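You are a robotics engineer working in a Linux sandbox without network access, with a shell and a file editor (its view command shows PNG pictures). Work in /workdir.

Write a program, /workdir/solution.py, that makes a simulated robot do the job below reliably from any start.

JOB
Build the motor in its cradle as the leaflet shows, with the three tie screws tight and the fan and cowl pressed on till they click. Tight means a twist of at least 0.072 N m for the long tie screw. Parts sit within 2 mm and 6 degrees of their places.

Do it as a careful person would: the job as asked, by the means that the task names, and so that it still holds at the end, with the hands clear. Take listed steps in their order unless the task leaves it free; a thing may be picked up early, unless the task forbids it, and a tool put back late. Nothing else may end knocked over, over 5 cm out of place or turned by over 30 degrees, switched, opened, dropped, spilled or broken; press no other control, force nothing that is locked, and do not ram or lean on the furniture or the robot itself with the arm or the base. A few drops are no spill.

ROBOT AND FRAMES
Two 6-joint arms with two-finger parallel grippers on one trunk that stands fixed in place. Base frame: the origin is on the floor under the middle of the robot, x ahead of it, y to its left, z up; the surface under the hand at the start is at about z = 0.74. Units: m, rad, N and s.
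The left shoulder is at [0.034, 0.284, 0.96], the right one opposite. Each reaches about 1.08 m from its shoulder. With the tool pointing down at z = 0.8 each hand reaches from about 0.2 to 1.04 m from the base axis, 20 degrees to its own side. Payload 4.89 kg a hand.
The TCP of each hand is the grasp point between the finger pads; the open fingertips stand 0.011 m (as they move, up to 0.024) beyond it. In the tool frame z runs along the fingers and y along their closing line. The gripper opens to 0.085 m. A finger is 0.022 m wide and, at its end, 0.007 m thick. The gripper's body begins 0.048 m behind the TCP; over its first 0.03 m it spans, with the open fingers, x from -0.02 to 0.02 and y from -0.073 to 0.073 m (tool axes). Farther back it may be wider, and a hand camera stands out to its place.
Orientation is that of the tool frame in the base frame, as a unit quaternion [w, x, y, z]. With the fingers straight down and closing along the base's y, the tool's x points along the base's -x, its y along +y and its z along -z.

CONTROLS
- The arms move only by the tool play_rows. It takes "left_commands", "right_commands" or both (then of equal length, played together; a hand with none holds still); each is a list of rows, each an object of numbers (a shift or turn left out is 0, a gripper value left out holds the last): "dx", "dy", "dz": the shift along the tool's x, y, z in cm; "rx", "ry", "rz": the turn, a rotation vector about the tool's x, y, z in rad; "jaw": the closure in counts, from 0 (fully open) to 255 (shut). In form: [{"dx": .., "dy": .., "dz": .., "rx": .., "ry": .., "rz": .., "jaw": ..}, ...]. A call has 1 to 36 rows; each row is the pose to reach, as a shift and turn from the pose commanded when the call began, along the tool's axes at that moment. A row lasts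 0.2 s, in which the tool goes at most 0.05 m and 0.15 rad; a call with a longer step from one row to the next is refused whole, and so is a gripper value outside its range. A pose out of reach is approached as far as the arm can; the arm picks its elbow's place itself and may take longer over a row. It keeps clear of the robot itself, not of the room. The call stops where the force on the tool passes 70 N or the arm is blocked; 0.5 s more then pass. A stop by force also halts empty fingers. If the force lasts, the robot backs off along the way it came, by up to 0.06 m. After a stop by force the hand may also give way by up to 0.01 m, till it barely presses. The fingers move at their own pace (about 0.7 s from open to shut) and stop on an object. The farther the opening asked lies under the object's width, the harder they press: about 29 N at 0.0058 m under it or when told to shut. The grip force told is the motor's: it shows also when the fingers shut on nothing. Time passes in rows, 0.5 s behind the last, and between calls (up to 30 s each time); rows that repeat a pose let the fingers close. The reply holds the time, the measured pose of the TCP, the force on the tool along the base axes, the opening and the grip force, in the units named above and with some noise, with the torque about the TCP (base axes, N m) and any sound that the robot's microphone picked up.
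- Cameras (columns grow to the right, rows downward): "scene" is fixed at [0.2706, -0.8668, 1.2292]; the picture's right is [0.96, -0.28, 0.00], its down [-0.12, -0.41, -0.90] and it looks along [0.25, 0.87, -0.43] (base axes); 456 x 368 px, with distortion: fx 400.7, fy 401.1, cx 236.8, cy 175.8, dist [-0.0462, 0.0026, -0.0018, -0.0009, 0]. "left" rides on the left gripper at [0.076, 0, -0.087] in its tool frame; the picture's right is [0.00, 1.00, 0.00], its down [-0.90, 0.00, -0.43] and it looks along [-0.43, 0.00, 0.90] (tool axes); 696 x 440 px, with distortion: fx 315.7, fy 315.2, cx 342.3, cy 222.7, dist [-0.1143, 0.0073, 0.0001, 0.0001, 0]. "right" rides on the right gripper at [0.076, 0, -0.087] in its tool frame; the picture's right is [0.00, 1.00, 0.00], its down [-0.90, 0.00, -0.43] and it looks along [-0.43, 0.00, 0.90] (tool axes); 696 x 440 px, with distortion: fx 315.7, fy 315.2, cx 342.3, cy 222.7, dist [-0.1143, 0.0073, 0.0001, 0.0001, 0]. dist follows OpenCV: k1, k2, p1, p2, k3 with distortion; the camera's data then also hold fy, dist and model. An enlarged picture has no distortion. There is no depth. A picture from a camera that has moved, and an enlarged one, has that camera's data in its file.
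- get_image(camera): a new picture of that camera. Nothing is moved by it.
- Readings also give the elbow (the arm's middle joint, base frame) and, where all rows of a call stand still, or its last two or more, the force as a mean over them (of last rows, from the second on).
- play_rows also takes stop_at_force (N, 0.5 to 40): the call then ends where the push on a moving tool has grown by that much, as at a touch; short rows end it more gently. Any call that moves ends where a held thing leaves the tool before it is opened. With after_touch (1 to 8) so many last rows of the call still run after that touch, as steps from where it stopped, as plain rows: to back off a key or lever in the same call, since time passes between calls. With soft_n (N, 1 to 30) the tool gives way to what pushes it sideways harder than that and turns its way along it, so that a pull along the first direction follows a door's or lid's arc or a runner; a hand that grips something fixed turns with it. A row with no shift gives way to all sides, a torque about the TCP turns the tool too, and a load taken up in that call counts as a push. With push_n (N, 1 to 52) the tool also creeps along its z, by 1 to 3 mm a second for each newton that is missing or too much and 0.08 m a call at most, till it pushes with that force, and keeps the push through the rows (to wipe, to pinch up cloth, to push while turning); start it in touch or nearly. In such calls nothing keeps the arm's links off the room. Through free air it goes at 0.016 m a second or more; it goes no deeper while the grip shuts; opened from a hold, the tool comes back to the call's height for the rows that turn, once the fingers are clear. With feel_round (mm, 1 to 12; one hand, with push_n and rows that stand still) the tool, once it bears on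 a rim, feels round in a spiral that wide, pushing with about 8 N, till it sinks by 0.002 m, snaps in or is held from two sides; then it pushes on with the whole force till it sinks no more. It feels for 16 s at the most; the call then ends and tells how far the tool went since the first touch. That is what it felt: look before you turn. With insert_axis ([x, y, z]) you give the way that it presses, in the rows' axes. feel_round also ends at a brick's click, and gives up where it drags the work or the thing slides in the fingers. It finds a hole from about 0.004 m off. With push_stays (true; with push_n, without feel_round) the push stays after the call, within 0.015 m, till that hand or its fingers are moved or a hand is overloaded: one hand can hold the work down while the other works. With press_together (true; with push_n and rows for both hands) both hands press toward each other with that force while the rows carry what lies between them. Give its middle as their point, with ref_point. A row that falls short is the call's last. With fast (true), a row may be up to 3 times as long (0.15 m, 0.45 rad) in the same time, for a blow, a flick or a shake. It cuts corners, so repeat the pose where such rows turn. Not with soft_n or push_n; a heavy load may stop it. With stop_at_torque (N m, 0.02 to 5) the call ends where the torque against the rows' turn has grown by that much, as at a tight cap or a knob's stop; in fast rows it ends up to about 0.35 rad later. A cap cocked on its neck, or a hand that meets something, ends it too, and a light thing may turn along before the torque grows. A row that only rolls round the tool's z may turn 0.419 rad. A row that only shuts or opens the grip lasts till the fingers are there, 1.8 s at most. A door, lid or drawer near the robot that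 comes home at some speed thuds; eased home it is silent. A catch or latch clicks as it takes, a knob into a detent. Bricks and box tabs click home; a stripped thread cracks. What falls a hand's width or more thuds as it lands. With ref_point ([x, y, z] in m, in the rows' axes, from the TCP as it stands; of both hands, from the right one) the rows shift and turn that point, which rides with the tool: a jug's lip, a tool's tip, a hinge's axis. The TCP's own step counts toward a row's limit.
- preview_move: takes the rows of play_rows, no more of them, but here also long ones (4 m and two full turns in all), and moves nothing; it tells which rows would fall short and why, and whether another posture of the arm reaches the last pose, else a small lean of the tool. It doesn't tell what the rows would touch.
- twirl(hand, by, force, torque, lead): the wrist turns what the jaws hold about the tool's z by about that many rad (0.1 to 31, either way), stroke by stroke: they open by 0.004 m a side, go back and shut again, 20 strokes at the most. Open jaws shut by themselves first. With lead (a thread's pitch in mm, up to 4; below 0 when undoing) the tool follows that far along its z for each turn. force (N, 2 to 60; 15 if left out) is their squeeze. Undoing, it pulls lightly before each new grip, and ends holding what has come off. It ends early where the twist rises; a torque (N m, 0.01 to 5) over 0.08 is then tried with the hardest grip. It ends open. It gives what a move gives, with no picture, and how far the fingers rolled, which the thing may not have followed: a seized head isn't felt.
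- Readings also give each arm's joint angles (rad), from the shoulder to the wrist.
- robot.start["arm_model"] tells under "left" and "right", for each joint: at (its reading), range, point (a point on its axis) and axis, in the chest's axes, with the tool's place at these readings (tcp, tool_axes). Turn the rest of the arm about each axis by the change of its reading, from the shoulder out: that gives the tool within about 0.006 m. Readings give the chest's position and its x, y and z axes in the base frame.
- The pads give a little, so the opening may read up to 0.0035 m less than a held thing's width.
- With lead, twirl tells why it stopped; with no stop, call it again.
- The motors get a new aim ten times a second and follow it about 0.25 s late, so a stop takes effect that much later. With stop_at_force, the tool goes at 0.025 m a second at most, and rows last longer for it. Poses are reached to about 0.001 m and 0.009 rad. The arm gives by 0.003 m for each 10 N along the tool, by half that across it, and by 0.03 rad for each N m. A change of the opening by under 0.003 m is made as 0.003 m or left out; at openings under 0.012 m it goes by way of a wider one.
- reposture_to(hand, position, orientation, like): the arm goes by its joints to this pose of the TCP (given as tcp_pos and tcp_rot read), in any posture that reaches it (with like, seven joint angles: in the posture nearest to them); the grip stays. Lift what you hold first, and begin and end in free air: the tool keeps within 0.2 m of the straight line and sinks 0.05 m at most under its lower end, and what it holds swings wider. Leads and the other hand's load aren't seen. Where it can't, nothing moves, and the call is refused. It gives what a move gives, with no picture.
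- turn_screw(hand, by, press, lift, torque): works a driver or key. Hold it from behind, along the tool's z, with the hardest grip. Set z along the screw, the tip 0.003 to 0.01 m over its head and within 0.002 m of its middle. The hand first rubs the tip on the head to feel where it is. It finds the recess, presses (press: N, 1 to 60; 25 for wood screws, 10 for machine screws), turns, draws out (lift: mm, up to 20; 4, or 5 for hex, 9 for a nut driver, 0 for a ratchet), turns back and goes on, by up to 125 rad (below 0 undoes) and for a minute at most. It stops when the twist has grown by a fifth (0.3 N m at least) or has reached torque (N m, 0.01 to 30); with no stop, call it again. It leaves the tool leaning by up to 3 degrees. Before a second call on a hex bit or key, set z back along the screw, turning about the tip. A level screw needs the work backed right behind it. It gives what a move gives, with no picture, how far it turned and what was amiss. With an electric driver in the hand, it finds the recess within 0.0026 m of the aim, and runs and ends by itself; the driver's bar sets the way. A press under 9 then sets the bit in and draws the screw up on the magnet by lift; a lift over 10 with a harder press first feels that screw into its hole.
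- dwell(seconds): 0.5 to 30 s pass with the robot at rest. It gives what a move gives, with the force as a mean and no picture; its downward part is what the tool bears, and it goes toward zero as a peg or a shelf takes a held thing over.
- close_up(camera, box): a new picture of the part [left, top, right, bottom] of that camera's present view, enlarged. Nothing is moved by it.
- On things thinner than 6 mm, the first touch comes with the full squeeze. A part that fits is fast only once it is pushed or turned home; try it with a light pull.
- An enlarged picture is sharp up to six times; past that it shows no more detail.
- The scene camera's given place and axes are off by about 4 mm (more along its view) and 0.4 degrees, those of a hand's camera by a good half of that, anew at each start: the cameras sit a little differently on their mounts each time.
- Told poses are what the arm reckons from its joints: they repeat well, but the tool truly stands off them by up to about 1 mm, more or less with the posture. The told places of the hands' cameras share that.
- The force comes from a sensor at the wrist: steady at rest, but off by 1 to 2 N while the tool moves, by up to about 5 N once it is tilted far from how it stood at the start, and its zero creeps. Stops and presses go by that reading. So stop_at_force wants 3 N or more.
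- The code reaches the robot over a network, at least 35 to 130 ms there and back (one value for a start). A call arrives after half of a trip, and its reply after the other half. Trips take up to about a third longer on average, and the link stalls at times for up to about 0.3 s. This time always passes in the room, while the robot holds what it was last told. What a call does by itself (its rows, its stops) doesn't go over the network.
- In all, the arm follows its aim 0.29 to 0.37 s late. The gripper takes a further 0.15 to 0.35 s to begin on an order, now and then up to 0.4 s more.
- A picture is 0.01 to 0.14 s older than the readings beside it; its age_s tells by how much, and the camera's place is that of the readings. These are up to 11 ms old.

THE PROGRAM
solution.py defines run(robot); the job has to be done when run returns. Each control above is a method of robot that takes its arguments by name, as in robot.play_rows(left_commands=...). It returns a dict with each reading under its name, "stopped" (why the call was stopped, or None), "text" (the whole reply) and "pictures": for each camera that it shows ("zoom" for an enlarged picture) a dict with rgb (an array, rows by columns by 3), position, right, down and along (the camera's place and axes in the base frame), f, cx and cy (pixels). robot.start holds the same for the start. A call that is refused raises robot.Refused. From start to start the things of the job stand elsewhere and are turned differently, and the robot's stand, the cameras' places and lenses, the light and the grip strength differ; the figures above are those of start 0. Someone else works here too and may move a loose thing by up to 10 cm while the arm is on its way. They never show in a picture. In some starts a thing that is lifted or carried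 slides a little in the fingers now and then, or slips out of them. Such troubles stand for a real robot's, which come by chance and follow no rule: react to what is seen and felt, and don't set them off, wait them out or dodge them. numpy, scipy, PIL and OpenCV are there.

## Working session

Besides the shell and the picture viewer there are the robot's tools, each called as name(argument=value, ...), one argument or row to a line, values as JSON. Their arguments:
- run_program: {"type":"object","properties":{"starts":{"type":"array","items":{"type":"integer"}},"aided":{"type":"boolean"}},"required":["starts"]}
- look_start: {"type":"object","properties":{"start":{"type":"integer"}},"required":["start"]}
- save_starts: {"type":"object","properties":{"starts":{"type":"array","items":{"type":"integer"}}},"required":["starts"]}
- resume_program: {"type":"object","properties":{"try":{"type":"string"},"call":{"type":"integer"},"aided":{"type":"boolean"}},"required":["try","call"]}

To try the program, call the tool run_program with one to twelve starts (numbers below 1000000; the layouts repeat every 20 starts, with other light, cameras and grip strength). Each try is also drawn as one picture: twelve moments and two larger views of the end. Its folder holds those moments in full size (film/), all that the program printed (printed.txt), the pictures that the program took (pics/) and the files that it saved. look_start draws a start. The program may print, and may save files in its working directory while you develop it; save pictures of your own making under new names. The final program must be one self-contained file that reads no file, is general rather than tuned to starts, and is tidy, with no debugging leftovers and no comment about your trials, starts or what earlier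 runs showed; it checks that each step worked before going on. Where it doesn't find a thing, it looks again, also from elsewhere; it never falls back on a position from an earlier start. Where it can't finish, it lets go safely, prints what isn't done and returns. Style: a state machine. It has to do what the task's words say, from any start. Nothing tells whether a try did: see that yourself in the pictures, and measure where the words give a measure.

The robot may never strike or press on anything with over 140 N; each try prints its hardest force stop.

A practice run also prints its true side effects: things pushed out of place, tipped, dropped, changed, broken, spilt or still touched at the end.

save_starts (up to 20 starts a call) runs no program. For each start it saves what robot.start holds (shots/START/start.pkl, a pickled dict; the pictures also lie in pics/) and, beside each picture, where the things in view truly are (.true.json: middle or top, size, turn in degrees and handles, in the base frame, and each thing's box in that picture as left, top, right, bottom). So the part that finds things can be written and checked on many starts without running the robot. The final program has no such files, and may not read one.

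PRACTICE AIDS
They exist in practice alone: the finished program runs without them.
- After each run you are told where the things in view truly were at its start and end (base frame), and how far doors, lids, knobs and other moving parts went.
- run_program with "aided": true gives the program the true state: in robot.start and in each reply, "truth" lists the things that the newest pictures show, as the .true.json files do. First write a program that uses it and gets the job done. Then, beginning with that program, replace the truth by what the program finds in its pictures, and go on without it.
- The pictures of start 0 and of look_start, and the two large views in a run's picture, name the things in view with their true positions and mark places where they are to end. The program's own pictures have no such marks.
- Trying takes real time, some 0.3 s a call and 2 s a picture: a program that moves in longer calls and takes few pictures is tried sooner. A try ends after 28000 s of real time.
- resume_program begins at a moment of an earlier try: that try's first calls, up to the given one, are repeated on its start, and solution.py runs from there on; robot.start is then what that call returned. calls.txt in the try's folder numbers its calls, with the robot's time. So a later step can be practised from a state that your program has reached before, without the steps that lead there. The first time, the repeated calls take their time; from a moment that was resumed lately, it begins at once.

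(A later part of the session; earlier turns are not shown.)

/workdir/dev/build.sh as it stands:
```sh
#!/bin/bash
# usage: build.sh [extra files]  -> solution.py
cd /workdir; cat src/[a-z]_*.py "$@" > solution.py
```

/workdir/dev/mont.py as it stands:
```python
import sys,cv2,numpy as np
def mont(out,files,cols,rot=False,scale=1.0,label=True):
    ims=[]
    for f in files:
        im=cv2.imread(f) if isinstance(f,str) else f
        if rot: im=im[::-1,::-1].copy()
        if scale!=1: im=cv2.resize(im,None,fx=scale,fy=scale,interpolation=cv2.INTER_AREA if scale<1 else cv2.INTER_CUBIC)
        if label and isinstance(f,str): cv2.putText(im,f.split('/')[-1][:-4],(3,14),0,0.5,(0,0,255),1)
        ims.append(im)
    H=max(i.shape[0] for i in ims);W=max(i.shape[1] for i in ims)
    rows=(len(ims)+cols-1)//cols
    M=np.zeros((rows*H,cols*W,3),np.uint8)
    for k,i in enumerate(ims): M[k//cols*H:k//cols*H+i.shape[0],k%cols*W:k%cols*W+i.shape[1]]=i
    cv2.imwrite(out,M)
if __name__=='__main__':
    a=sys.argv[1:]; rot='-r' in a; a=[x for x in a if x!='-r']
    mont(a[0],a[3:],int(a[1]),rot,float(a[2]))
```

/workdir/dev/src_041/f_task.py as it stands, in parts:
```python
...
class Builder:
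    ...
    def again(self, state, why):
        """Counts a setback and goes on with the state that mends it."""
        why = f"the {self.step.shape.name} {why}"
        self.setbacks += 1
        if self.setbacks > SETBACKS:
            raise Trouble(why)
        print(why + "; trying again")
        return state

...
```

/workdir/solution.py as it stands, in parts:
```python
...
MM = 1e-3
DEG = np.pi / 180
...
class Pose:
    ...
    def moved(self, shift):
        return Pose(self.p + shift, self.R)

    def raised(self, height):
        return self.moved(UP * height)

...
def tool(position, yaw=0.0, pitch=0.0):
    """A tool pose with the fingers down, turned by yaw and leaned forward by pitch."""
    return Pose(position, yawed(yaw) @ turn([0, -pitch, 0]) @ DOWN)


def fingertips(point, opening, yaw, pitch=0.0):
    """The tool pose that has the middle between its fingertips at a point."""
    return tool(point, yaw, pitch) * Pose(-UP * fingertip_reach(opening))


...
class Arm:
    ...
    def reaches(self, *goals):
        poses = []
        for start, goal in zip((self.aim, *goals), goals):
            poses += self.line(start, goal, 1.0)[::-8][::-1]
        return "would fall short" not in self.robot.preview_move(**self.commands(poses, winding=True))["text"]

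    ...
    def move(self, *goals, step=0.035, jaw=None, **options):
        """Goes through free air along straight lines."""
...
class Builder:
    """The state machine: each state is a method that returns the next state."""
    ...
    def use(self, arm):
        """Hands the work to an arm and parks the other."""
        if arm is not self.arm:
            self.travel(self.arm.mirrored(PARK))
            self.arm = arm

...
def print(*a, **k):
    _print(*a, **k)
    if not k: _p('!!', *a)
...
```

```bash
cd /workdir; for d in runs/03[5-9]_* runs/04*; do if [ -f $d/log.txt ]; then n=$(grep -c "^!! the" $d/log.txt); echo "$d: $(grep '^!! the\|^!! Stopped' $d/log.txt | sed 's/; trying again//; s/^!! the //' | cut -c1-60 | uniq -c | awk '{$1=$1};1' | tr '\n' '|')"; fi; done
```

```text
runs/035_start0: 1 rotor has slipped out of the fingers|1 !! Stopped: the rotor isn't to be found. Not done: rotor, be|
runs/035_start10: 
runs/035_start1001: 
runs/035_start1002: 
runs/035_start1003: 1 flange doesn't go in|
runs/035_start1004: 
runs/035_start1005: 1 fan is in the fingers' way|1 cowl is in the fingers' way|
runs/035_start1006: 
runs/036_start0: 1 !! Stopped: not found: tie screw. Not done: flange, bearing,|
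runs/036_start1001: 1 rotor has slipped out of the fingers|1 end shield isn't where it was|1 tie screw has slipped out of the fingers|1 !! Stopped: the tie screw lies where no hand can take it. No|
runs/036_start1002: 1 bearing isn't where it was|1 stator has slipped out of the fingers|1 bearing has slipped out of the fingers|1 tie screw has slipped out of the fingers|1 tie screw didn't come between the fingers|1 tie screw has slipped out of the fingers|1 tie screw didn't come between the fingers|1 tie screw isn't where it was|1 !! Stopped: the tie screw lies where no hand can take it. No|
runs/036_start1003: 1 flange has slipped out of the fingers|1 rotor has slipped out of the fingers|2 rotor is in the fingers' way|1 !! Stopped: the rotor isn't to be found. Not done: rotor, be|
runs/036_start1004: 
runs/036_start1005: 
runs/036_start1006: 1 tie screw has slipped out of the fingers|1 !! Stopped: the tie screw lies where no hand can take it. No|
runs/036_start1007: 
runs/036_start14: 
runs/036_start2: 4 tie screw doesn't go in|1 seal doesn't sit home|2 seal had to be laid down|
runs/036_start4: 1 flange has slipped out of the fingers|1 stator has slipped out of the fingers|1 bearing has slipped out of the fingers|1 end shield has slipped out of the fingers|1 tie screw has slipped out of the fingers|13 tie screw doesn't go in|1 !! Stopped: the tie screw doesn't go in. Not done: tie screw|
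runs/036_start5: 1 flange has slipped out of the fingers|1 bearing has slipped out of the fingers|1 rotor has slipped out of the fingers|1 rotor is in the fingers' way|5 rotor didn't come between the fingers|
runs/037_start23: 1 bearing isn't where it was|
runs/037_start26: 
runs/037_start28: 
runs/037_start29: 1 bearing isn't where it was|1 screwdriver sits askew in the fingers|
runs/037_start31: 1 bearing isn't where it was|1 screwdriver sits askew in the fingers|
runs/037_start32: 1 screwdriver didn't get the screw tight|2 screwdriver sits askew in the fingers|1 seal has slipped out of the fingers|
runs/037_start33: 1 stator isn't where it was|1 tie screw isn't where it was|1 !! Stopped: the tie screw isn't to be found. Not done: tie s|
runs/037_start34: 1 bearing isn't where it was|1 stator has slipped out of the fingers|1 rotor has slipped out of the fingers|1 !! Stopped: the rotor isn't to be found. Not done: rotor, be|
runs/038_start33: 1 tie screw doesn't go in|14 screwdriver didn't get the screw tight|1 !! Stopped: the screwdriver didn't get the screw tight. Not|
runs/038_start34: 
runs/038_start35: 
runs/038_start36: 1 screwdriver sits askew in the fingers|1 screwdriver didn't get the screw tight|1 fan isn't where it was|
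runs/038_start37: 1 screwdriver didn't get the screw tight|1 screwdriver sits askew in the fingers|
runs/038_start38: 1 bearing isn't where it was|
runs/038_start39: 
runs/038_start40: 14 screwdriver didn't get the screw tight|1 !! Stopped: the screwdriver didn't get the screw tight. Not|
runs/039_start1: 1 tie screw has slipped out of the fingers|1 tie screw didn't come between the fingers|1 tie screw has slipped out of the fingers|1 tie screw doesn't go in|1 tie screw has slipped out of the fingers|4 tie screw didn't come between the fingers|1 tie screw isn't to be found|1 !! Stopped: the tie screw isn't to be found. Not done: tie s|
runs/039_start11: 1 stator has slipped out of the fingers|1 rotor has slipped out of the fingers|2 rotor isn't to be found|1 !! Stopped: the rotor isn't to be found. Not done: rotor, be|
runs/039_start12: 1 flange has slipped out of the fingers|1 flange doesn't go in|2 tie screw has slipped out of the fingers|1 tie screw didn't come between the fingers|1 !! Stopped: the tie screw lies where no hand can take it. No|1 seal has slipped out of the fingers|1 !! Stopped: the seal lies where no hand can take it. Not don|
runs/039_start3: 1 end shield has slipped out of the fingers|1 end shield didn't come between the fingers|1 !! Stopped: the end shield lies where no hand can take it. N|
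runs/039_start6: 1 tie screw has slipped out of the fingers|3 tie screw didn't come between the fingers|1 !! Stopped: there is no place to put the tie screw down. Not|
runs/039_start7: 1 rotor has slipped out of the fingers|1 tie screw has slipped out of the fingers|1 tie screw is in the fingers' way|1 tie screw had to be laid down|1 screwdriver has slipped out of the fingers|13 screwdriver is in the fingers' way|1 !! Stopped: the screwdriver is in the fingers' way. Not done|1 seal has slipped out of the fingers|
runs/039_start8: 1 bearing has slipped out of the fingers|1 bearing isn't where it was|1 bearing has slipped out of the fingers|2 bearing isn't to be found|1 !! Stopped: the bearing isn't to be found. Not done: bearing|
runs/039_start9: 1 flange has slipped out of the fingers|1 bearing has slipped out of the fingers|1 end shield has slipped out of the fingers|1 !! Stopped: the end shield lies where no hand can take it. N|
runs/040_start3: 1 end shield didn't come between the fingers|1 end shield had to be laid down|1 end shield didn't get to the other hand|1 end shield had to be laid down|1 end shield didn't come between the fingers|1 end shield had to be laid down|
runs/041_start1: 1 end shield has slipped out of the fingers|1 tie screw has slipped out of the fingers|1 tie screw had to be laid down|1 tie screw doesn't go in|1 cowl has slipped out of the fingers|1 cowl didn't come between the fingers|1 cowl had to be laid down|
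runs/041_start11: 1 rotor has slipped out of the fingers|1 end shield has slipped out of the fingers|1 fan has slipped out of the fingers|
runs/041_start12: 1 end shield has slipped out of the fingers|1 tie screw has slipped out of the fingers|1 seal has slipped out of the fingers|4 fan doesn't go in|
runs/041_start3: 1 bearing isn't where it was|1 screwdriver sits askew in the fingers|1 fan has slipped out of the fingers|1 cowl has slipped out of the fingers|
runs/041_start6: 1 end shield has slipped out of the fingers|2 end shield isn't to be found|1 !! Stopped: the end shield isn't to be found. Not done: end|
runs/041_start7: 1 end shield has slipped out of the fingers|3 end shield lies where no hand can take it|1 !! Stopped: the end shield lies where no hand can take it. N|
runs/041_start8: 1 rotor has slipped out of the fingers|2 rotor isn't to be found|1 !! Stopped: the rotor isn't to be found. Not done: rotor, be|
runs/041_start9: 1 bearing isn't where it was|3 bearing lies where no hand can take it|1 !! Stopped: the bearing lies where no hand can take it. Not|
```

```bash
cd /workdir; for s in 6 7 8; do python3 dev/sl.py 041_start$s | sed -n '/INJECT/,$p' | cut -c1-2500; echo; done; ls runs/041_start6 | head -80 | tr '\n' ' '
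```

```text
[choose end shield 183] [sight 185] m034 rotor .61 [locate 188] m035 shield .78 m036 shield .71 [grip 192] [carry 196] !! INJECT end shield 0.8 !! the end shield has slipped out of the fingers; trying again [search 198] change m037 [3801, 144, 113] exam m038 0.06 at (272.5 20.7 30.3) tilt 90 truth off [ 4 41 12] t180 y42 change m039 [4992] change m040 [] change m041 [] change m042 [] change m043 [] change m044 [] change m045 [] change m046 [] change m047 [] !! the end shield isn't to be found; trying again [search 269] change m048 [3910, 132, 104] exam m049 0.07 at (274.0 19.4 28.1) tilt 105 truth off [ 6 39 10] t180 y42 change m050 [] change m051 [] change m052 [] change m053 [] change m054 [] change m055 [] change m056 [] change m057 [] change m058 [] !! the end shield isn't to be found; trying again [search 337] change m059 [3825, 139, 88] exam m060 0.07 at (287.2 4.6 31.2) tilt 85 truth off [19 25 13] t180 y42 change m061 [] change m062 [] change m063 [] change m064 [] change m065 [] change m066 [] change m067 [] change m068 [] change m069 [] [give_up 404] !! Stopped: the end shield isn't to be found. Not done: end shield, tie screw, tie screw, tie screw, seal, fan, cowl !! calls 406 t 725.4 todo ['end shield', 'tie screw', 'tie screw', 'tie screw', 'seal', 'fan', 'cowl']

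[choose end shield 157] [sight 159] m031 rotor .57 [locate 162] m032 shield .77 m033 shield .79 [grip 166] [carry 171] !! INJECT end shield 0.5 !! the end shield has slipped out of the fingers; trying again [search 173] change m034 [2313] exam m035 0.52 at (472.4 -161.7 20.5) tilt 179 truth off [-4 -6  2] t180 y151
[choose end shield 184] !! the end shield lies where no hand can take it; trying again [search 184] change m036 [2333] exam m037 0.49 at (472.2 -161.4 21.0) tilt 179 truth off [-4 -5  3] t180 y151 change m038 [1465] exam m039 0.39 at (472.4 -162.5 18.9) tilt 180 truth off [-4 -7  1] t180 y151 change m040 [563] exam m041 0.37 at (472.4 -162.4 18.7) tilt 180 truth off [-4 -6  1] t180 y151 change m042 [558] exam m043 0.58 at (473.7 -162.3 17.3) tilt 180 truth off [-2 -6 -1] t180 y151
[choose end shield 227] !! the end shield lies where no hand can take it; trying again [search 227] change m044 [2363, 44] exam m045 0.49 at (472.4 -161.8 20.6) tilt 179 truth off [-4 -6  3] t180 y151 change m046 [1416] exam m047 0.67 at (473.5 -161.7 18.2) tilt 180 truth off [-3 -6  0] t180 y151 change m048 [615] exam m049 0.67 at (473.7 -162.1 17.8) tilt 180 truth off [-2 -6  0] t180 y151 change m050 [565] exam m051 0.26 at (472.6 -162.3 18.8) tilt 180 truth off [-3 -6  1] t180 y151 change m052 [778] exam m053 0.33 at (472.6 -162.4 18.8) tilt 180 truth off [-3 -6  1] t180 y151 change m054 [863] exam m055 0.54 at (473.5 -162.6 17.2) tilt 180 truth off [-3 -7 -1] t180 y151 change m056 [851] exam m057 0.59 at (473.7 -162.7 17.1) tilt 180 truth off [-2 -7 -1] t180 y151 change m058 [795] exam m059 0.23 at (472.5 -162.3 18.6) tilt 180 truth off [-3 -6  1] t180 y151 change m060 [717] exam m061 0.64 at (472.7 -163.1 17.4) tilt 180 truth off [-3 -7 -1] t180 y151 change m062 [704] exam m063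 0.71 at (473.4 -161.6 18.6) tilt 180 truth off [-3 -6  1] t180 y151
[choose end shield 335] !! the end shield lies where no hand can take it; trying again [search 335] change m064 [2376] exam m065 0.55 at (472.1 -161.7 20.5) tilt 179 truth off [-4 -6  2] t180 y151 change m066 [1481] exam m067 0.64 at (473.2 -161.5 18.6) tilt 180 truth off [-3 -6  1] t180 y151 change m068 [547] exam m069 0.66 at (473.5 -161.7 18.1) tilt 180 truth off [-2 -6  0] t180 y151 change m070 [581] exam m071 0.39 at (472.2 -162.3 18.7) tilt 180 truth off [-4 -6  1] t180 y151 change m072 [813] exam m073 0.37 at (472.3 -162.5 19.2) tilt 179 truth off [-4 -6  1] t180 y151 change m074 [781] exam m075 0.62 at (473.5 -162.0 17.6) tilt 180 truth off [-2 -6  0] t180 y151 change m076 [888] exam m077 0.64 at (473.4 -161.8 18.2) tilt 180 truth off [-3 -6  0] t180 y151 change m078 [782] exam m079 0.25 at (472.4 -162.4 18.9) tilt 180 truth off [-4 -6  1] t180 y151 change m080 [742] exam m081 0.57 at (472.7 -163.2 17.2) tilt 179 truth off [-3 -7 -1] t180 y151 change m082 [700] exam m083 0.61 at (473.6 -162.1 17.7) tilt 180 truth off [-2 -6  0] t180 y151
[choose end shield 443] [give_up 443] !! Stopped: the end shield lies where no hand can take it. Not done: end shield, tie screw, tie screw, tie screw, screwdriver, seal, fan, cowl !! calls 445 t 1427.6 todo ['end shield', 'tie screw', 'tie screw', 'tie screw', 'screwdriver', 'seal', 'fan', 'cowl']

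[choose rotor 108] [sight 109] m019 stator .62 [locate 112] m020 rotor .63 m021 rotor .64 [grip 116] [carry 120] !! INJECT rotor 0.5 !! the rotor has slipped out of the fingers; trying again [search 122] m022 rotor .10 d(2.2 -2.2 0.1) change m023 [287] change m024 [] change m025 [] change m026 [] change m027 [] change m028 [] change m029 [] change m030 [] change m031 [] change m032 [] !! the rotor isn't to be found; trying again [search 153] m033 rotor .11 d(-4.1 -2.1 -0.3) change m034 [53] exam m035 0.25 at (223.1 -24.9 16.1) tilt 101 truth off [-463 -182    0] t90 y-173 change m036 [255] change m037 [] change m038 [] change m039 [] change m040 [] change m041 [] change m042 [] change m043 [] change m044 [] !! the rotor isn't to be found; trying again [search 191] m045 rotor .11 d(-4.7 -2.0 -0.3) change m046 [] change m047 [266] change m048 [] change m049 [] change m050 [] change m051 [] change m052 [] change m053 [] change m054 [] change m055 [] [give_up 222] !! Stopped: the rotor isn't to be found. Not done: rotor, bearing, end shield, tie screw, tie screw, tie screw, screwdriver, seal, fan, cowl !! calls 224 t 435.8 todo ['rotor', 'bearing', 'end shield', 'tie screw', 'tie screw', 'tie screw', 'screwdriver', 'seal', 'fan', 'cowl']

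calls.txt film film.png log.txt m001_sight_cradle.jpg m001_sight_cradle.pkl m002_locate_flange.jpg m002_locate_flange.pkl m003_locate_flange.jpg m003_locate_flange.pkl m004_carry_flange.jpg m004_carry_flange.pkl m005_carry_flange.jpg m005_carry_flange.pkl m006_check_flange.jpg m006_check_flange.pkl m007_sight_flange.jpg m007_sight_flange.pkl m008_locate_bearing.jpg m008_locate_bearing.pkl m009_locate_bearing.jpg m009_locate_bearing.pkl m010_sight_flange.jpg m010_sight_flange.pkl m011_locate_bearing.jpg m011_locate_bearing.pkl m012_locate_bearing.jpg m012_locate_bearing.pkl m013_carry_bearing.jpg m013_carry_bearing.pkl m014_carry_bearing.jpg m014_carry_bearing.pkl m015_check_bearing.jpg m015_check_bearing.pkl m016_sight_flange.jpg m016_sight_flange.pkl m017_locate_stator.jpg m017_locate_stator.pkl m018_locate_stator.jpg m018_locate_stator.pkl m019_carry_stator.jpg m019_carry_stator.pkl m020_carry_stator.jpg m020_carry_stator.pkl m021_check_stator.jpg m021_check_stator.pkl m022_sight_stator.jpg m022_sight_stator.pkl m023_locate_rotor.jpg m023_locate_rotor.pkl m024_locate_rotor.jpg m024_locate_rotor.pkl m025_carry_rotor.jpg m025_carry_rotor.pkl m026_carry_rotor.jpg m026_carry_rotor.pkl m027_check_rotor.jpg m027_check_rotor.pkl m028_sight_rotor.jpg m028_sight_rotor.pkl m029_locate_bearing.jpg m029_locate_bearing.pkl m030_locate_bearing.jpg m030_locate_bearing.pkl m031_carry_bearing.jpg m031_carry_bearing.pkl m032_carry_bearing.jpg m032_carry_bearing.pkl m033_check_bearing.jpg m033_check_bearing.pkl m034_sight_rotor.jpg m034_sight_rotor.pkl m035_locate_shield.jpg m035_locate_shield.pkl m036_locate_shield.jpg m036_locate_shield.pkl m037_change.jpg m038_examine.pkl m038_examine_shield.jpg m039_change.jpg 
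```

```bash
cd /workdir; cat src/c_vision.py
```

```text
# -------------------------------------------------------------------- vision

def brightness_slopes(image):
    return [cv2.Sobel(image, cv2.CV_32F, *way, scale=1 / 8) for way in ((1, 0), (0, 1))]


def hidden(points, eye, solids):
    """Which points are behind one of the solids."""
    behind = np.zeros(len(points), bool)
    for shape, pose in solids:
        behind |= shape.hides(pose.local(points), pose.local(eye))
    return behind


class View:
    """An undistorted picture with its camera's pose and its brightness slopes."""

    def __init__(self, picture, mount=None, tint=None):
        rgb = np.ascontiguousarray(picture["rgb"])
        self.f, self.cx, self.cy = picture["f"], picture["cx"], picture["cy"]
        axes = np.column_stack([picture["right"], picture["down"], picture["along"]])
        self.told = Pose(picture["position"], Rotation.from_matrix(axes).as_matrix())
        self.camera = self.told * mount if mount else self.told
        self.image = cv2.GaussianBlur(rgb.astype(np.float32), (0, 0), 1.1)
        self.size = np.array(rgb.shape[1::-1])
        self.dx, self.dy = brightness_slopes(self.image)
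        self.grain = max(0.35, float(np.percentile(np.linalg.norm(self.dx, axis=2), 30)) * 1.3)
        self.tint, self.maps, self.blockers = tint, None, []

    def edge_maps(self):
        if self.maps is None:
            self.maps = direction_maps(self.dx / self.grain, self.dy / self.grain)
        return self.maps

    def pixels(self):
        return np.stack(np.meshgrid(*(np.arange(float(size)) for size in self.size)), -1)

    def table_colour(self):
        grid = np.stack(np.meshgrid(*np.linspace(*WORK_AREA, 60).T, [TABLE]), -1).reshape(-1, 3)
        uv = self.project(grid)
        return np.median(self.read(self.image, uv[self.inside(uv)]), axis=0)

    def strangeness(self, uv):
        """How far the colours of pixels are from the table's, in light or shade; from 1 on it counts."""
        shade = np.log((self.read(self.image, uv) + 8) / (self.tint + 8))
        return np.maximum(np.std(shade, axis=-1) / 0.065, -shade.mean(-1) / 0.9)

    def shows(self, uv, solids):
        """Which pixels one of the solids covers."""
        return hidden(self.camera.p + self.rays(uv).reshape(-1, 3), self.camera.p, solids).reshape(uv.shape[:-1])

    def covered(self, solids, margin):
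        """A mask of the solids, with a margin of that many pixels."""
        mask = np.uint8(self.shows(self.pixels()[::2, ::2], solids))
        return cv2.resize(cv2.dilate(mask, np.ones((margin + 1,) * 2, np.uint8)), tuple(self.size)) > 0

    def marked(self, solids, margin):
        """A picture that is 1 on unknown things, -1 on the bare table and 0 on the known solids."""
        strange = np.clip(2 * self.strangeness(self.pixels()) - 2, -1, 1)
        return np.float32(strange * ~self.covered(solids + self.blockers, margin))

    def project(self, points):
        local = self.camera.local(points)
        depth = np.maximum(local[..., 2:], 1e-3)
        return local[..., :2] / depth * self.f + [self.cx, self.cy]

    def rays(self, uv):
        flat = (np.asarray(uv, float) - [self.cx, self.cy]) / self.f
        return np.concatenate([flat, np.ones_like(flat[..., :1])], -1) @ self.camera.R.T

    def on_level(self, uv, level):
        rays = self.rays(uv)
        return self.camera.p + rays * (level - self.camera.p[2]) / np.minimum(rays[..., 2:], -0.05)

    def inside(self, uv, margin=3):
        return np.all((uv >= margin) & (uv < self.size - margin), axis=-1)

    def scale(self, point):
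        """Pixels to the metre at a point."""
        return self.f / max(self.camera.local(point)[2], 0.02)

    @staticmethod
    def read(image, uv):
        uv = np.asarray(uv, np.float32)
        flat = uv.reshape(-1, 2)
        padded = np.pad(flat, ((0, -len(flat) % 1024), (0, 0))).reshape(-1, 1024, 2)
        values = cv2.remap(image, padded, None, cv2.INTER_LINEAR, borderMode=cv2.BORDER_REPLICATE)
        return values.reshape(-1, *image.shape[2:])[:len(flat)].reshape(*uv.shape[:-1], *image.shape[2:])

    def slopes(self, uv, normal):
        """The slopes of the colours across and along an edge, in units of the grain."""
        dx, dy = self.read(self.dx, uv), self.read(self.dy, uv)
        nx, ny = normal[..., :1], normal[..., 1:]
        return (dx * nx + dy * ny) / self.grain, (dy * nx - dx * ny) / self.grain


class Outline:
    """The edge points of a shape that a view shows, with their normals in the picture."""

    def __init__(self, view, shape, pose, blockers=(), spacing=5):
        eye = view.camera.p
        points, tangents, self.tags = shape.edges(pose.local(eye), spacing / view.scale(pose.at(shape.middle)))
        world = pose.at(points)
        uv = view.project(world)
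        along = view.project(world + tangents @ pose.R.T * 1e-4) - uv
        keep = view.inside(uv) & ~shape.hides(points, pose.local(eye))
        keep &= ~hidden(world, eye, [*blockers, *view.blockers])
        along = unit(along[keep])
        self.points, self.uv, self.tags = points[keep], uv[keep], self.tags[keep]
        self.normal = np.column_stack([-along[:, 1], along[:, 0]])


def edge_worth(across, along):
    """Between 0 and 1: how much the slopes look like an edge of the wanted direction."""
    across, along = np.sum(across ** 2, axis=-1), np.sum(along ** 2, axis=-1)
    return np.maximum(across - 3 * along, 0) / (across + along + 12)


def nearest_edges(view, uv, normal, reach):
    """For each point the offset of the best edge within reach along its normal, and its weight."""
    steps = np.arange(-np.ceil(reach) - 1, np.ceil(reach) + 1.5, 0.5 if reach < 5 else 1.0)
    tangent = np.column_stack([normal[:, 1], -normal[:, 0]])
    line = uv[:, None] + steps[:, None] * normal[:, None]
    band = line[None] + np.array([-1.5, 0, 1.5])[:, None, None, None] * tangent[None, :, None]
    across, along = (slope.mean(0) for slope in view.slopes(band, normal[None, :, None]))
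    strength, worth = np.linalg.norm(across, axis=-1), edge_worth(across, along)
    before, here, after = strength[:, :-2], strength[:, 1:-1], strength[:, 2:]
    merit = (here > before) * (here >= after) * worth[:, 1:-1] * here ** 0.3
    merit *= np.exp(-(steps[1:-1] / reach) ** 2 * 1.5)
    rows, best = np.arange(len(uv)), merit.argmax(1)
    before, here, after = before[rows, best], here[rows, best], after[rows, best]
    between = 0.5 * (after - before) / np.maximum(2 * here - before - after, 1e-6)
    offset = steps[1:-1][best] + np.clip(between, -0.5, 0.5) * (steps[1] - steps[0])
    return offset, worth[rows, best + 1] * (merit[rows, best] > 0)


def edge_equations(view, outline, pose, reach):
    """Weighted equations of the edge offsets, in shifts and turns of the thing."""
    world = pose.at(outline.points)
    offset, weight = nearest_edges(view, view.project(world), outline.normal, reach)
    local = view.camera.local(world)
    gain = np.column_stack([outline.normal, -np.sum(outline.normal * local[:, :2], 1) / local[:, 2]])
    outward = gain @ view.camera.R.T
    weight = weight / (1 + (offset / max(0.4 * reach, 0.8)) ** 2) ** 2
    return np.hstack([outward, np.cross(world - pose.p, outward)]), offset * local[:, 2] / view.f, weight


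def direction_maps(dx, dy, count=12):
    """For each of count directions, a picture of how well thin edges of that normal show."""
    xx, xy, yy = np.sum(dx * dx, 2), np.sum(dx * dy, 2), np.sum(dy * dy, 2)
    whole, maps = xx + yy, []
    for angle in np.arange(count) * np.pi / count:
        cos, sin = np.float32(np.cos(angle)), np.float32(np.sin(angle))
        across = cos * cos * xx + 2 * cos * sin * xy + sin * sin * yy
        around = cv2.blur(across, (7, 7))
        maps.append(np.maximum(4 * across - 3 * whole, 0) / (0.7 * whole + 0.6 * around + 12))
    return np.array(maps)


def slide_scores(maps, uv, normal, reach):
    """The mean edge worth of an outline for each shift within reach (columns, rows)."""
    reach = np.asarray(reach, int)
    bins = np.round(np.arctan2(normal[:, 1], normal[:, 0]) / np.pi * len(maps)).astype(int) % len(maps)
    scores = np.zeros(2 * reach[::-1] + 1, np.float32)
    size = np.array(maps.shape[:0:-1])
    for point, k in zip(np.round(uv).astype(int), bins):
        low, high = np.maximum(point - reach, 0), np.minimum(point + reach + 1, size)
        if np.all(high > low):
            a, b = low - point + reach, high - point + reach
            scores[a[1]:b[1], a[0]:b[0]] += maps[k, low[1]:high[1], low[0]:high[0]]
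    return scores / max(len(uv), 1)


def peaks(scores, count, apart):
    """The best local maxima as (score, column, row)."""
    rows, columns = np.nonzero(scores >= cv2.dilate(scores, np.ones((2 * apart + 1,) * 2, np.uint8)))
    order = np.argsort(-scores[rows, columns])[:count]
    return [(float(scores[rows[k], columns[k]]), columns[k], rows[k]) for k in order]


class Fit:
    """A pose measured in a view: how well its edges show, and how firmly they fix the pose."""

    def __init__(self, pose, score=0.0, firmness=None):
        self.pose, self.score = pose, score
        self.firmness = np.zeros((6, 6)) if firmness is None else firmness


def slack(shift, angles, axes=np.eye(3), lever=(0, 0, 0)):
    """How far a pose may be off: mm along the axes, degrees about them round a pivot lever behind its foot."""
    effect = np.block([[axes, np.cross(axes.T, lever).T], [np.zeros((3, 3)), axes]])
    return effect @ np.diag(np.r_[np.multiply(shift, MM), np.multiply(angles, DEG)] ** 2) @ effect.T


def refine(views, shape, guess, spread, blockers=(), reaches=(6, 4, 3, 2, 1.5)):
    """Pulls a shape onto the edges near it in some views, as far as the slack in spread lets it."""
    pose, prior = guess, np.linalg.inv(spread)
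    for reach in reaches:
        outlines = [Outline(view, shape, pose, blockers) for view in views]
        if min(len(outline.uv) for outline in outlines) < 12:
            return Fit(pose)
        equations = [edge_equations(view, outline, pose, reach) for view, outline in zip(views, outlines)]
        effect, offset, weight = map(np.concatenate, zip(*equations))
        weight = weight * min(1.0, 60 / len(weight)) / (0.15 * MM) ** 2
        firmness = effect.T @ (effect * weight[:, None])
        away = np.r_[pose.p - guess.p, turn_vector(pose.R @ guess.R.T)]
        step = np.linalg.solve(firmness + prior, effect.T @ (offset * weight) - prior @ away)
        pose = Pose(pose.p + step[:3], turn(step[3:]) @ pose.R)
    edges = [nearest_edges(view, view.project(pose.at(outline.points)), outline.normal, 2)
             for view, outline in zip(views, outlines)]
    return Fit(pose, min(np.mean(worth * np.exp(-(offset / 1.3) ** 2)) for offset, worth in edges), firmness)


def match(view, shape, guess, spread, blockers=(), reach=4 * MM, variants=None, tries=3):
    """The best fit of a shape within reach of a guess, or of any variant of the guess."""
    found = []
    for start in variants or [guess]:
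        outline = Outline(view, shape, start, blockers, spacing=7)
        if len(outline.uv) < 10:
            continue
        middle = start.at(outline.points.mean(0))
        pixels = int(min(reach * view.scale(middle), 150)) + 1
        scores = slide_scores(view.edge_maps(), outline.uv, outline.normal, (pixels, pixels))
        slope = (view.project(middle + np.eye(3) * 1e-4) - view.project(middle)).T / 1e-4
        loose = spread[:3, :3] @ slope.T
        for score, column, row in peaks(cv2.GaussianBlur(scores, (0, 0), 1.0), tries, 3):
            shift = loose @ np.linalg.solve(slope @ loose, [column - pixels, row - pixels])
            found.append((score, start.moved(shift)))
    found.sort(key=lambda item: -item[0])
    fits = [refine([view], shape, pose, spread, blockers) for _, pose in found[:tries]]
    return max(fits, key=lambda fit: fit.score, default=Fit(guess))


def solve_mount(views, fits, start):
    """How the camera truly sits on its hand, and where the thing is that all views show."""
    spread = np.array([2.5 * MM, 2.5 * MM, 5 * MM] + [0.005] * 3 + [0.01, 0.01, 1 * MM] + [0.002, 0.002, 0.2])
    wobble = np.diag(np.square([0.25 * MM] * 3 + [0.002] * 3))
    matrix, pull = np.diag(1 / spread ** 2), np.zeros(12)
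    for view, fit in zip(views, fits):
        pose = view.told * view.camera.inverse() * fit.pose
        axes, lever = view.told.R, np.cross(np.eye(3), pose.p - view.told.p).T
        effect = np.hstack([-np.block([[axes, lever @ axes], [np.zeros((3, 3)), axes]]), np.eye(6)])
        weight = np.linalg.inv(np.linalg.inv(fit.firmness + np.eye(6)) + wobble)
        matrix += effect.T @ weight @ effect
        pull += effect.T @ weight @ np.r_[pose.p - start.p, turn_vector(pose.R @ start.R.T)]
    found = np.linalg.solve(matrix, pull)
    return Pose(found[:3], turn(found[3:6])), Pose(start.p + found[6:9], yawed(start.yaw + found[11]))


def calibrated(views, shape, start):
    """The camera's mount and the pose of a thing on the table; and how many of the views agree with them."""
    mount, pose = Pose(), start
    for depths, reach in ((range(-12, 13, 3), 12 * MM), ((-2, 0, 2), 3 * MM)):
        fits = []
        for view in views:
            view.camera = view.told * mount
            variants = [pose.moved(unit(pose.p - view.camera.p) * depth * MM) for depth in depths]
            fits.append(match(view, shape, pose, slack((3, 3, 3), (0.3, 0.3, 3)), (), reach, variants, tries=5))
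        sure = [k for k, fit in enumerate(fits) if fit.score > 0.5]
        mount, pose = solve_mount([views[k] for k in sure], [fits[k] for k in sure], Pose(start.p, pose.R))
    return mount, pose, len(sure)


def standing(shape, pose):
    """The stand of a thing that waits at a pose, as a list of solids."""
    return [(shape.stand, Pose(pose.p - UP * shape.sunk))] if shape.stand else []


def apartness(view, shape, pose):
    """Two shares: how well the thing covers the table, and how much bare table is round it."""
    solids = [(shape, pose)] + standing(shape, pose)
    corners = view.project(np.vstack([solid.hull(place) for solid, place in solids]))
    pitch = (shape.stand or shape).radius / 14 * view.scale(pose.p)
    uv = np.stack(np.meshgrid(*(np.arange(a - 7 * pitch, b + 7 * pitch, pitch)
                                for a, b in zip(corners.min(0), corners.max(0)))), -1)
    away = cv2.distanceTransform(np.uint8(~view.shows(uv, solids)), cv2.DIST_L2, 3)
    seen, strange = view.inside(uv) & ~view.shows(uv, view.blockers), view.strangeness(uv)
    body, halo = away == 0, (away > 2.5) & (away < 4.5)
    cover = np.sum(body & seen & (strange > (0.8 if shape.stand else 1.2))) / max(body.sum(), 1)
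    return cover, np.mean((strange[halo & seen] < 1.4).tolist() or [0])


def sightings(view, shape, table, count=4):
    """Fits of a waiting thing at the places of a view where its top rings show best."""
    level = table + shape.sunk
    corners = view.on_level([[0, 0], [view.size[0], 0], view.size, [0, view.size[1]]], level + shape.rings[0][3])
    low, high = np.maximum(corners[:, :2].min(0), WORK_AREA[0]), np.minimum(corners[:, :2].max(0), WORK_AREA[1])
    if np.any(high - low < 20 * MM):
        return []
    pitch = max(np.sqrt(np.prod(high - low)) / 500, min(shape.radius / 10, 1.25 * MM))
    grid = np.stack(np.meshgrid(*(np.arange(a, b, pitch) for a, b in zip(low, high))), -1)
    scores, planes = 0, {}
    for _, _, radius, z, _, _ in shape.rings[:shape.top]:
        key = round(z / (2 * MM))
        if key not in planes:
            flat = view.read(view.image, view.project(np.dstack([grid, np.full(grid.shape[:2], level + z)])))
            planes[key] = direction_maps(*brightness_slopes(flat / view.grain))
        angles = np.arange(24) * np.pi / 12
        normal, half = np.column_stack([np.cos(angles), np.sin(angles)]), np.array(grid.shape[1::-1]) // 2
        scores = scores + slide_scores(planes[key], half + normal * radius / pitch, normal, half)
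    fits = []
    for _, column, row in peaks(cv2.GaussianBlur(scores, (0, 0), 0.7), count, 6):
        guess = Pose([*(low + pitch * np.array([column, row])), level])
        fits.append(match(view, shape, guess, slack((2, 2, 0.5), (0.1, 0.1, 3)), standing(shape, guess),
                          reach=3 * MM, variants=shape.turns(guess), tries=2))
    return fits


def changes(before, after, table):
    """How much each pixel of a view differs from an earlier view from the same place; from 1 on it counts."""
    uv, near = after.pixels(), np.ones((3, 3), np.uint8)
    new = np.log(after.image + 30)
    old = np.log(before.read(before.image, before.project(after.on_level(uv, table + 30 * MM))) + 30)
    old += np.median(new - old, axis=(0, 1))
    light = np.maximum(new - cv2.dilate(old, near), cv2.erode(old, near) - new).max(-1)
    colour = np.min([np.std(new - np.roll(old, shift, (0, 1)), axis=-1) for shift in product((-1, 0, 1), repeat=2)], 0)
    change = np.maximum(colour / 0.03, light / 0.12)
    return change * (after.strangeness(uv) > 0.6) * ~after.covered(before.blockers, 12)


def patches(change, count=4):
    """The weightiest connected parts of a change, each as a mask."""
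    total, labels = cv2.connectedComponents(cv2.dilate(np.uint8(change > 1), np.ones((5, 5), np.uint8)))
    weights = np.bincount(labels.ravel(), np.clip(change - 1, 0, 1.5).ravel())
    return [(labels == k) & (change > 1) for k in np.argsort(-weights)[:count] if weights[k] > 20]


def overlap(view, shape, pose, patch, blockers):
    """The share that a patch and the part of a thing that shows have in common."""
    uv = view.pixels()[::5, ::5]
    body, patch = view.shows(uv, [(shape, pose)]), patch[::5, ::5]
    points = view.camera.p + view.rays(uv[body]) * view.camera.local(pose.at(shape.middle))[2]
    body[body] = patch[body] | ~hidden(points, view.camera.p, blockers)
    return np.sum(body & patch) / max(np.sum(body | patch), 1)


def hunt(view, shape, patch, levels, blockers, count=6):
    """The likeliest poses of a thing that rests in any way on one of the levels, where the view shows a patch."""
    middle = np.argwhere(patch).mean(0)[::-1]
    shrink = min(80 / max(shape.height, 2 * shape.radius) / view.scale(view.on_level(middle, levels[0])), 1)
    small, weight = (cv2.resize(image, None, fx=shrink, fy=shrink, interpolation=cv2.INTER_AREA)
                     for image in (view.image, np.float32(patch)))
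    maps = direction_maps(*brightness_slopes(cv2.GaussianBlur(small, (0, 0), 0.8) / view.grain))
    maps = np.array([cv2.GaussianBlur(one, (0, 0), 0.8) for one in maps])
    maps *= 0.3 + 0.7 * cv2.dilate(weight, np.ones((5, 5), np.uint8))
    found, total, reach = [], 1500, np.array([36, 36])
    for level, k in product(levels, range(total // (1 + shape.reversible))):
        axes = yawed(2.4 * k) @ turn([0, np.arccos(1 - (2 * k + 1) / total), 0])
        height = level + shape.resting(axes)
        outline = Outline(view, shape, Pose(view.on_level(middle, height) - axes @ shape.middle, axes), (), 4 / shrink)
        scores = slide_scores(maps, (outline.uv + 0.5) * shrink - 0.5, outline.normal, reach)
        shift = (cv2.minMaxLoc(scores)[3] - reach) / shrink
        found.append(Fit(Pose(view.on_level(middle + shift, height) - axes @ shape.middle, axes),
                         scores.max() * np.sqrt(len(outline.uv))))
    found = sorted(found, key=lambda fit: -fit.score)[:200]
    found.sort(key=lambda fit: -fit.score * overlap(view, shape, fit.pose, patch, blockers))
    fits = []
    while found and len(fits) < count:
        guess = found[0].pose
        found = [fit for fit in found
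                 if fit.pose.R[:, 2] @ guess.R[:, 2] < np.cos(12 * DEG) or norm(fit.pose.p - guess.p) > 20 * MM]
        spread = slack((3, 3, 3), (5, 5, 5), lever=-guess.R @ shape.middle)
        fit = match(view, shape, guess, spread, blockers, 3 * MM, shape.turns(guess), tries=2)
        fits.append(refine([view], shape, fit.pose, spread, blockers))
        fits[-1].score *= np.sqrt(overlap(view, shape, fits[-1].pose, patch, blockers))
    return [fit.pose for fit in sorted(fits, key=lambda fit: -fit.score)[:4]]


def lying(marks, shape, levels, floor):
    """The pose of a slender thing, at about one of the levels, whose silhouette is most like what some views mark.

    marks: views, each with a picture that is 1 on the thing, -1 beside it and 0 where that can't be told.
    floor: tells for points how high the things under them are.
    The pose is bred from many guesses, each a middle and an axis.
    """
    heights = np.r_[-0.04, np.linspace(0.01, 0.98, 48), 1.04] * shape.height
    radii = np.array([max([tube[3] for tube in shape.tubes if tube[4] < z < tube[5]] + [2 * MM]) for z in heights])
    along, across = heights - shape.height / 2, np.outer(radii, [-1.15, -0.8, -0.4, 0, 0.4, 0.8, 1.15])
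    balance, weights = np.average(along, weights=radii ** 2), np.outer(radii / radii.sum(), [-1, 1, 1, 1, 1, 1, -1]) / 7
    across[:, [0, -1]] += [-1.2 * MM, 1.2 * MM]                  # the outermost samples are to fall beside it,
    weights[[0, -1]] = -0.005                                    # and the first and last ones beyond its ends

    def worth(middles, axes):
        spines = middles[:, None] + along[:, None] * axes[:, None]
        sunk = floor(spines[:, 2::5]) + radii[2::5] - spines[:, 2::5, 2]
        total = -np.abs(sunk.max(1)) / 0.15
        for view, mark in marks:
            sides = np.cross(axes, unit(middles - view.camera.p))
            points = spines[:, :, None] + across[..., None] * unit(sides)[:, None, None]
            alike = np.sum(view.read(np.pad(mark[1:-1, 1:-1], 1), view.project(points)) * weights, axis=(1, 2))
            total += alike * np.linalg.norm(sides, axis=1) / len(marks)
        return total

    chance, count = np.random.default_rng(0), 6000
    axes = unit(chance.normal(size=(count, 3)) * [1, 1, 0.2])
    spots = np.vstack([view.on_level(chance.choice(np.argwhere(mark >= mark.max()), 200)[:, ::-1], level)
                       for view, mark in marks for level in levels])
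    middles = np.resize(spots, (count, 3)) + UP * chance.uniform(0, 1.3 * shape.radius, (count, 1))
    middles += axes * chance.uniform(-0.4, 0.4, (count, 1)) * shape.height
    for spread in np.geomspace(0.1, 0.003, 24):
        best = np.tile(np.argsort((middles + axes * balance)[:, 2] / 0.4 - worth(middles, axes))[:40], 25)
        steps = chance.normal(size=(3, len(best), 3)) * spread * (np.arange(len(best)) >= 40)[:, None]
        middles = middles[best] + (steps[0] * 0.3 + axes[best] * steps[1, :, :1]) * shape.height
        axes = unit(axes[best] + steps[2]) * np.where(np.arange(len(best)) < 850, 1, -1)[:, None]
    pose = Pose(middles[0], yawed(np.arctan2(axes[0, 1], axes[0, 0])) @ turn([0, np.arccos(axes[0, 2]), 0]))
    return Fit(pose * Pose(-shape.middle), worth(middles[:1], axes[:1])[0])


def confirmed(first, second, shape, pose, blockers):
    """The best fit in two views of a thing that the first of them shows as if at a pose."""
    ray = unit(pose.at(shape.middle) - first.camera.p)
    hinge = unit(np.cross(ray, pose.R[:, 2]))
    variants = [swung(pose, shape.middle, turn(hinge * angle * DEG) @ pose.R[:, 2]).moved(ray * depth * MM)
                for angle in range(-18, 19, 3) for depth in range(-16, 17, 8)]
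    spread = slack((1, 1, 5), (3, 3, 3), swing(UP, -ray), -pose.R @ shape.middle)
    fit = match(second, shape, pose, spread, blockers, 3 * MM, variants, tries=4)
    return refine([first, second], shape, fit.pose, spread, blockers, (10, 8, 6, 4, 3, 2))


def corners(mask):
    """The pixels at the corners of the box round a mask."""
    return np.array([[x, y] for x in (columns.min(), columns.max()) for y in (rows.min(), rows.max())])
```

```bash
cd /workdir; python3 dev/mont.py v/a.png 3 0.7 runs/041_start6/m037_change.jpg runs/041_start6/m038_examine_shield.jpg runs/041_start6/m039_change.jpg runs/041_start6/m040_change.jpg runs/041_start8/m023_change.jpg runs/041_start8/m026_change.jpg; ls runs/041_start8/film | head -20
```

```text
00_0s.png
01_28s.png
02_47s.png
03_73s.png
04_99s.png
05_125s.png
06_148s.png
07_194s.png
08_243s.png
09_303s.png
10_363s.png
11_436s.png
```

View /workdir/v/a.png

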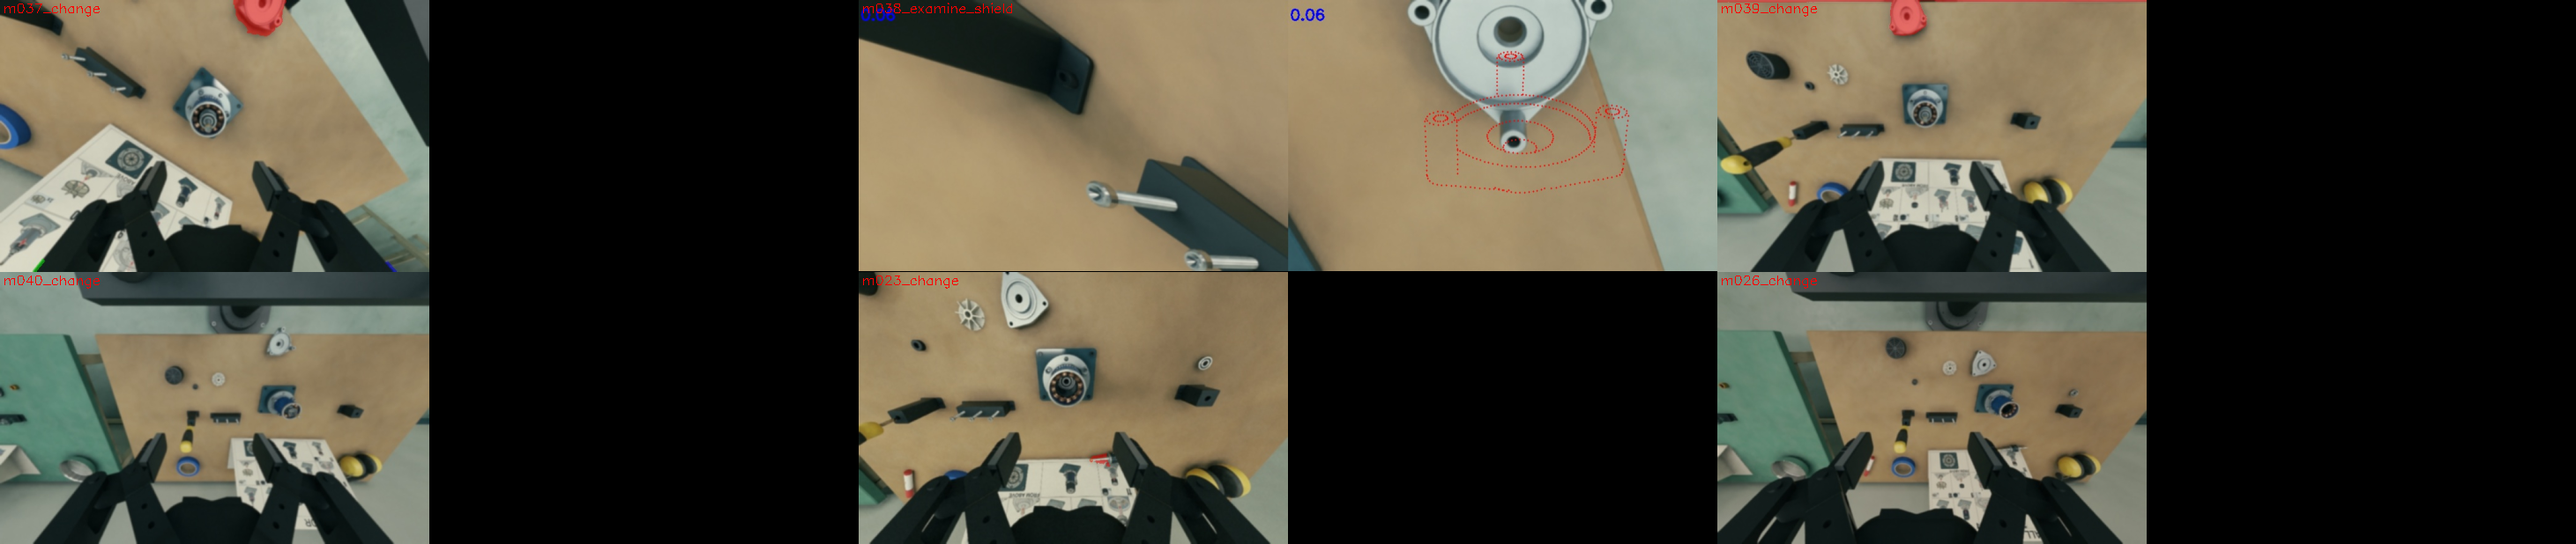

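```bash
cd /workdir; cat > dev/x42.py <<'EOF'

def run(robot):
    b = Builder(robot)
    b.arm = b.arms["right"]; b.use(b.arms["left"])
    arm = b.arm
    arm.move(tool([0.38, 0.3, 1.05]))
    for z in (0.7425,):
        for x in (0.262, 0.28, 0.30, 0.32):
            for y in (0.0, 0.08, 0.16, 0.22, 0.28, 0.34, 0.40, 0.48):
                out = []
                for lean in (0, -12, -20, -30, -40, -50):
                    hand = fingertips([x, y, z], 0.026, 0, lean * DEG)
                    if arm.reaches(hand.raised(0.2), hand.moved([-5 * MM, 0, 0])):
                        out.append(lean)
                        break
                print(z, x, y, out)
    for yaw in (-90, -45, 45, 90):
        for x, y in ((0.28, 0.0), (0.28, 0.28), (0.3, 0.28), (0.28, 0.4)):
            out = []
            for lean in (0, -12, -20, -30, -40):
                hand = fingertips([x, y, 0.7425], 0.026, yaw * DEG, lean * DEG)
                if arm.reaches(hand.raised(0.2), hand.moved([-5 * MM, 0, 0])):
                    out.append(lean)
                    break
            print('yaw', yaw, x, y, out)
    for z in (0.755, 0.78):
        for x in (0.28, 0.30):
            for y in (0.0, 0.16, 0.28, 0.40):
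                out = []
                for lean in (0, -12, -20, -30, -40, -50):
                    hand = fingertips([x, y, z], 0.045, 0, lean * DEG)
                    if arm.reaches(hand.raised(0.2), hand.moved([-5 * MM, 0, 0])):
                        out.append(lean)
                        break
                print(z, x, y, out)
EOF
cp solution.py dev/solution_041.py; dev/build.sh dev/x42.py
```

```text
(no output)
```

run_program(
  starts=[9],
  aided=true,
)

```text
start 9: the program ran to its end; ended at 13 s after 109 calls; force stops 0; side effects: none; picture: runs/042_start9/film.png
truly, at the start (base frame, m): round motor flange middle [0.312, 0.21, 0.752], turned -97.0 degrees; small sealed bearing middle [0.309, 0.353, 0.744], turned -97.0 degrees; small sealed bearing middle [0.408, 0.382, 0.744], turned -52.0 degrees; finned motor stator middle [0.596, 0.107, 0.773], turned -56.0 degrees; motor rotor middle [0.495, 0.315, 0.81], turned -90.0 degrees; motor end shield middle [0.431, -0.156, 0.759], turned -98.0 degrees; rubber shaft seal middle [0.284, -0.134, 0.744], turned -91.0 degrees; long tie screw middle [0.525, -0.127, 0.776], turned -90.0 degrees; long tie screw middle [0.525, -0.165, 0.776], turned -90.0 degrees; long tie screw middle [0.525, -0.203, 0.776], turned -90.0 degrees; cooling fan middle [0.4, -0.263, 0.746], turned -123.0 degrees; fan cowl middle [0.418, -0.385, 0.76], turned -119.0 degrees; cross screwdriver middle [0.518, -0.295, 0.845], turned 101.0 degrees; masking tape middle [0.805, -0.335, 0.752], turned -84.0 degrees; leaflet middle [0.814, -0.006, 0.873], turned -92.0 degrees; ear defenders middle [0.805, 0.475, 0.781], turned -75.0 degrees
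truly, at the end (base frame, m): round motor flange middle [0.312, 0.21, 0.752], turned -97.0 degrees; small sealed bearing middle [0.309, 0.353, 0.744], turned -97.0 degrees; small sealed bearing middle [0.408, 0.382, 0.744], turned -52.0 degrees; finned motor stator middle [0.596, 0.107, 0.773], turned -56.0 degrees; motor rotor middle [0.495, 0.315, 0.81], turned -90.0 degrees; motor end shield middle [0.431, -0.156, 0.759], turned -98.0 degrees; rubber shaft seal middle [0.284, -0.134, 0.744], turned -91.0 degrees; long tie screw middle [0.525, -0.127, 0.776], turned -90.0 degrees; long tie screw middle [0.525, -0.165, 0.776], turned -90.0 degrees; long tie screw middle [0.525, -0.203, 0.776], turned -90.0 degrees; cooling fan middle [0.4, -0.263, 0.746], turned -123.0 degrees; fan cowl middle [0.418, -0.385, 0.76], turned -119.0 degrees; cross screwdriver middle [0.518, -0.295, 0.845], turned 101.0 degrees
0.7425 0.262 0.0 [0]
0.7425 0.262 0.08 [0]
0.7425 0.262 0.16 [0]
0.7425 0.262 0.22 [0]
0.7425 0.262 0.28 [-12]
0.7425 0.262 0.34 [-20]
0.7425 0.262 0.4 [-20]
0.7425 0.262 0.48 [-20]
0.7425 0.28 0.0 [0]
0.7425 0.28 0.08 [0]
0.7425 0.28 0.16 [0]
0.7425 0.28 0.22 [0]
0.7425 0.28 0.28 [-12]
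0.7425 0.28 0.34 [-12]
0.7425 0.28 0.4 [-20]
0.7425 0.28 0.48 [-12]
0.7425 0.3 0.0 [0]
0.7425 0.3 0.08 [0]
0.7425 0.3 0.16 [0]
0.7425 0.3 0.22 [0]
0.7425 0.3 0.28 [0]
0.7425 0.3 0.34 [-12]
0.7425 0.3 0.4 [-12]
0.7425 0.3 0.48 [-12]
0.7425 0.32 0.0 [0]
0.7425 0.32 0.08 [0]
0.7425 0.32 0.16 [0]
0.7425 0.32 0.22 [0]
0.7425 0.32 0.28 [0]
0.7425 0.32 0.34 [-12]
0.7425 0.32 0.4 [-12]
0.7425 0.32 0.48 [-12]
yaw -90 0.28 0.0 [0]
yaw -90 0.28 0.28 [-12]
yaw -90 0.3 0.28 [0]
yaw -90 0.28 0.4 [-40]
yaw -45 0.28 0.0 [0]
yaw -45 0.28 0.28 [-12]
yaw -45 0.3 0.28 [0]
yaw -45 0.28 0.4 [-20]
yaw 45 0.28 0.0 [0]
yaw 45 0.28 0.28 [-12]
yaw 45 0.3 0.28 [0]
yaw 45 0.28 0.4 [-20]
yaw 90 0.28 0.0 [0]
yaw 90 0.28 0.28 []
yaw 90 0.3 0.28 [0]
yaw 90 0.28 0.4 []
0.755 0.28 0.0 [0]
0.755 0.28 0.16 [0]
0.755 0.28 0.28 [-12]
0.755 0.28 0.4 [-12]
0.755 0.3 0.0 [0]
0.755 0.3 0.16 [0]
0.755 0.3 0.28 [0]
0.755 0.3 0.4 [-12]
0.78 0.28 0.0 [0]
0.78 0.28 0.16 [0]
0.78 0.28 0.28 [-12]
0.78 0.28 0.4 [-12]
0.78 0.3 0.0 [0]
0.78 0.3 0.16 [0]
0.78 0.3 0.28 [0]
0.78 0.3 0.4 [-12]
```

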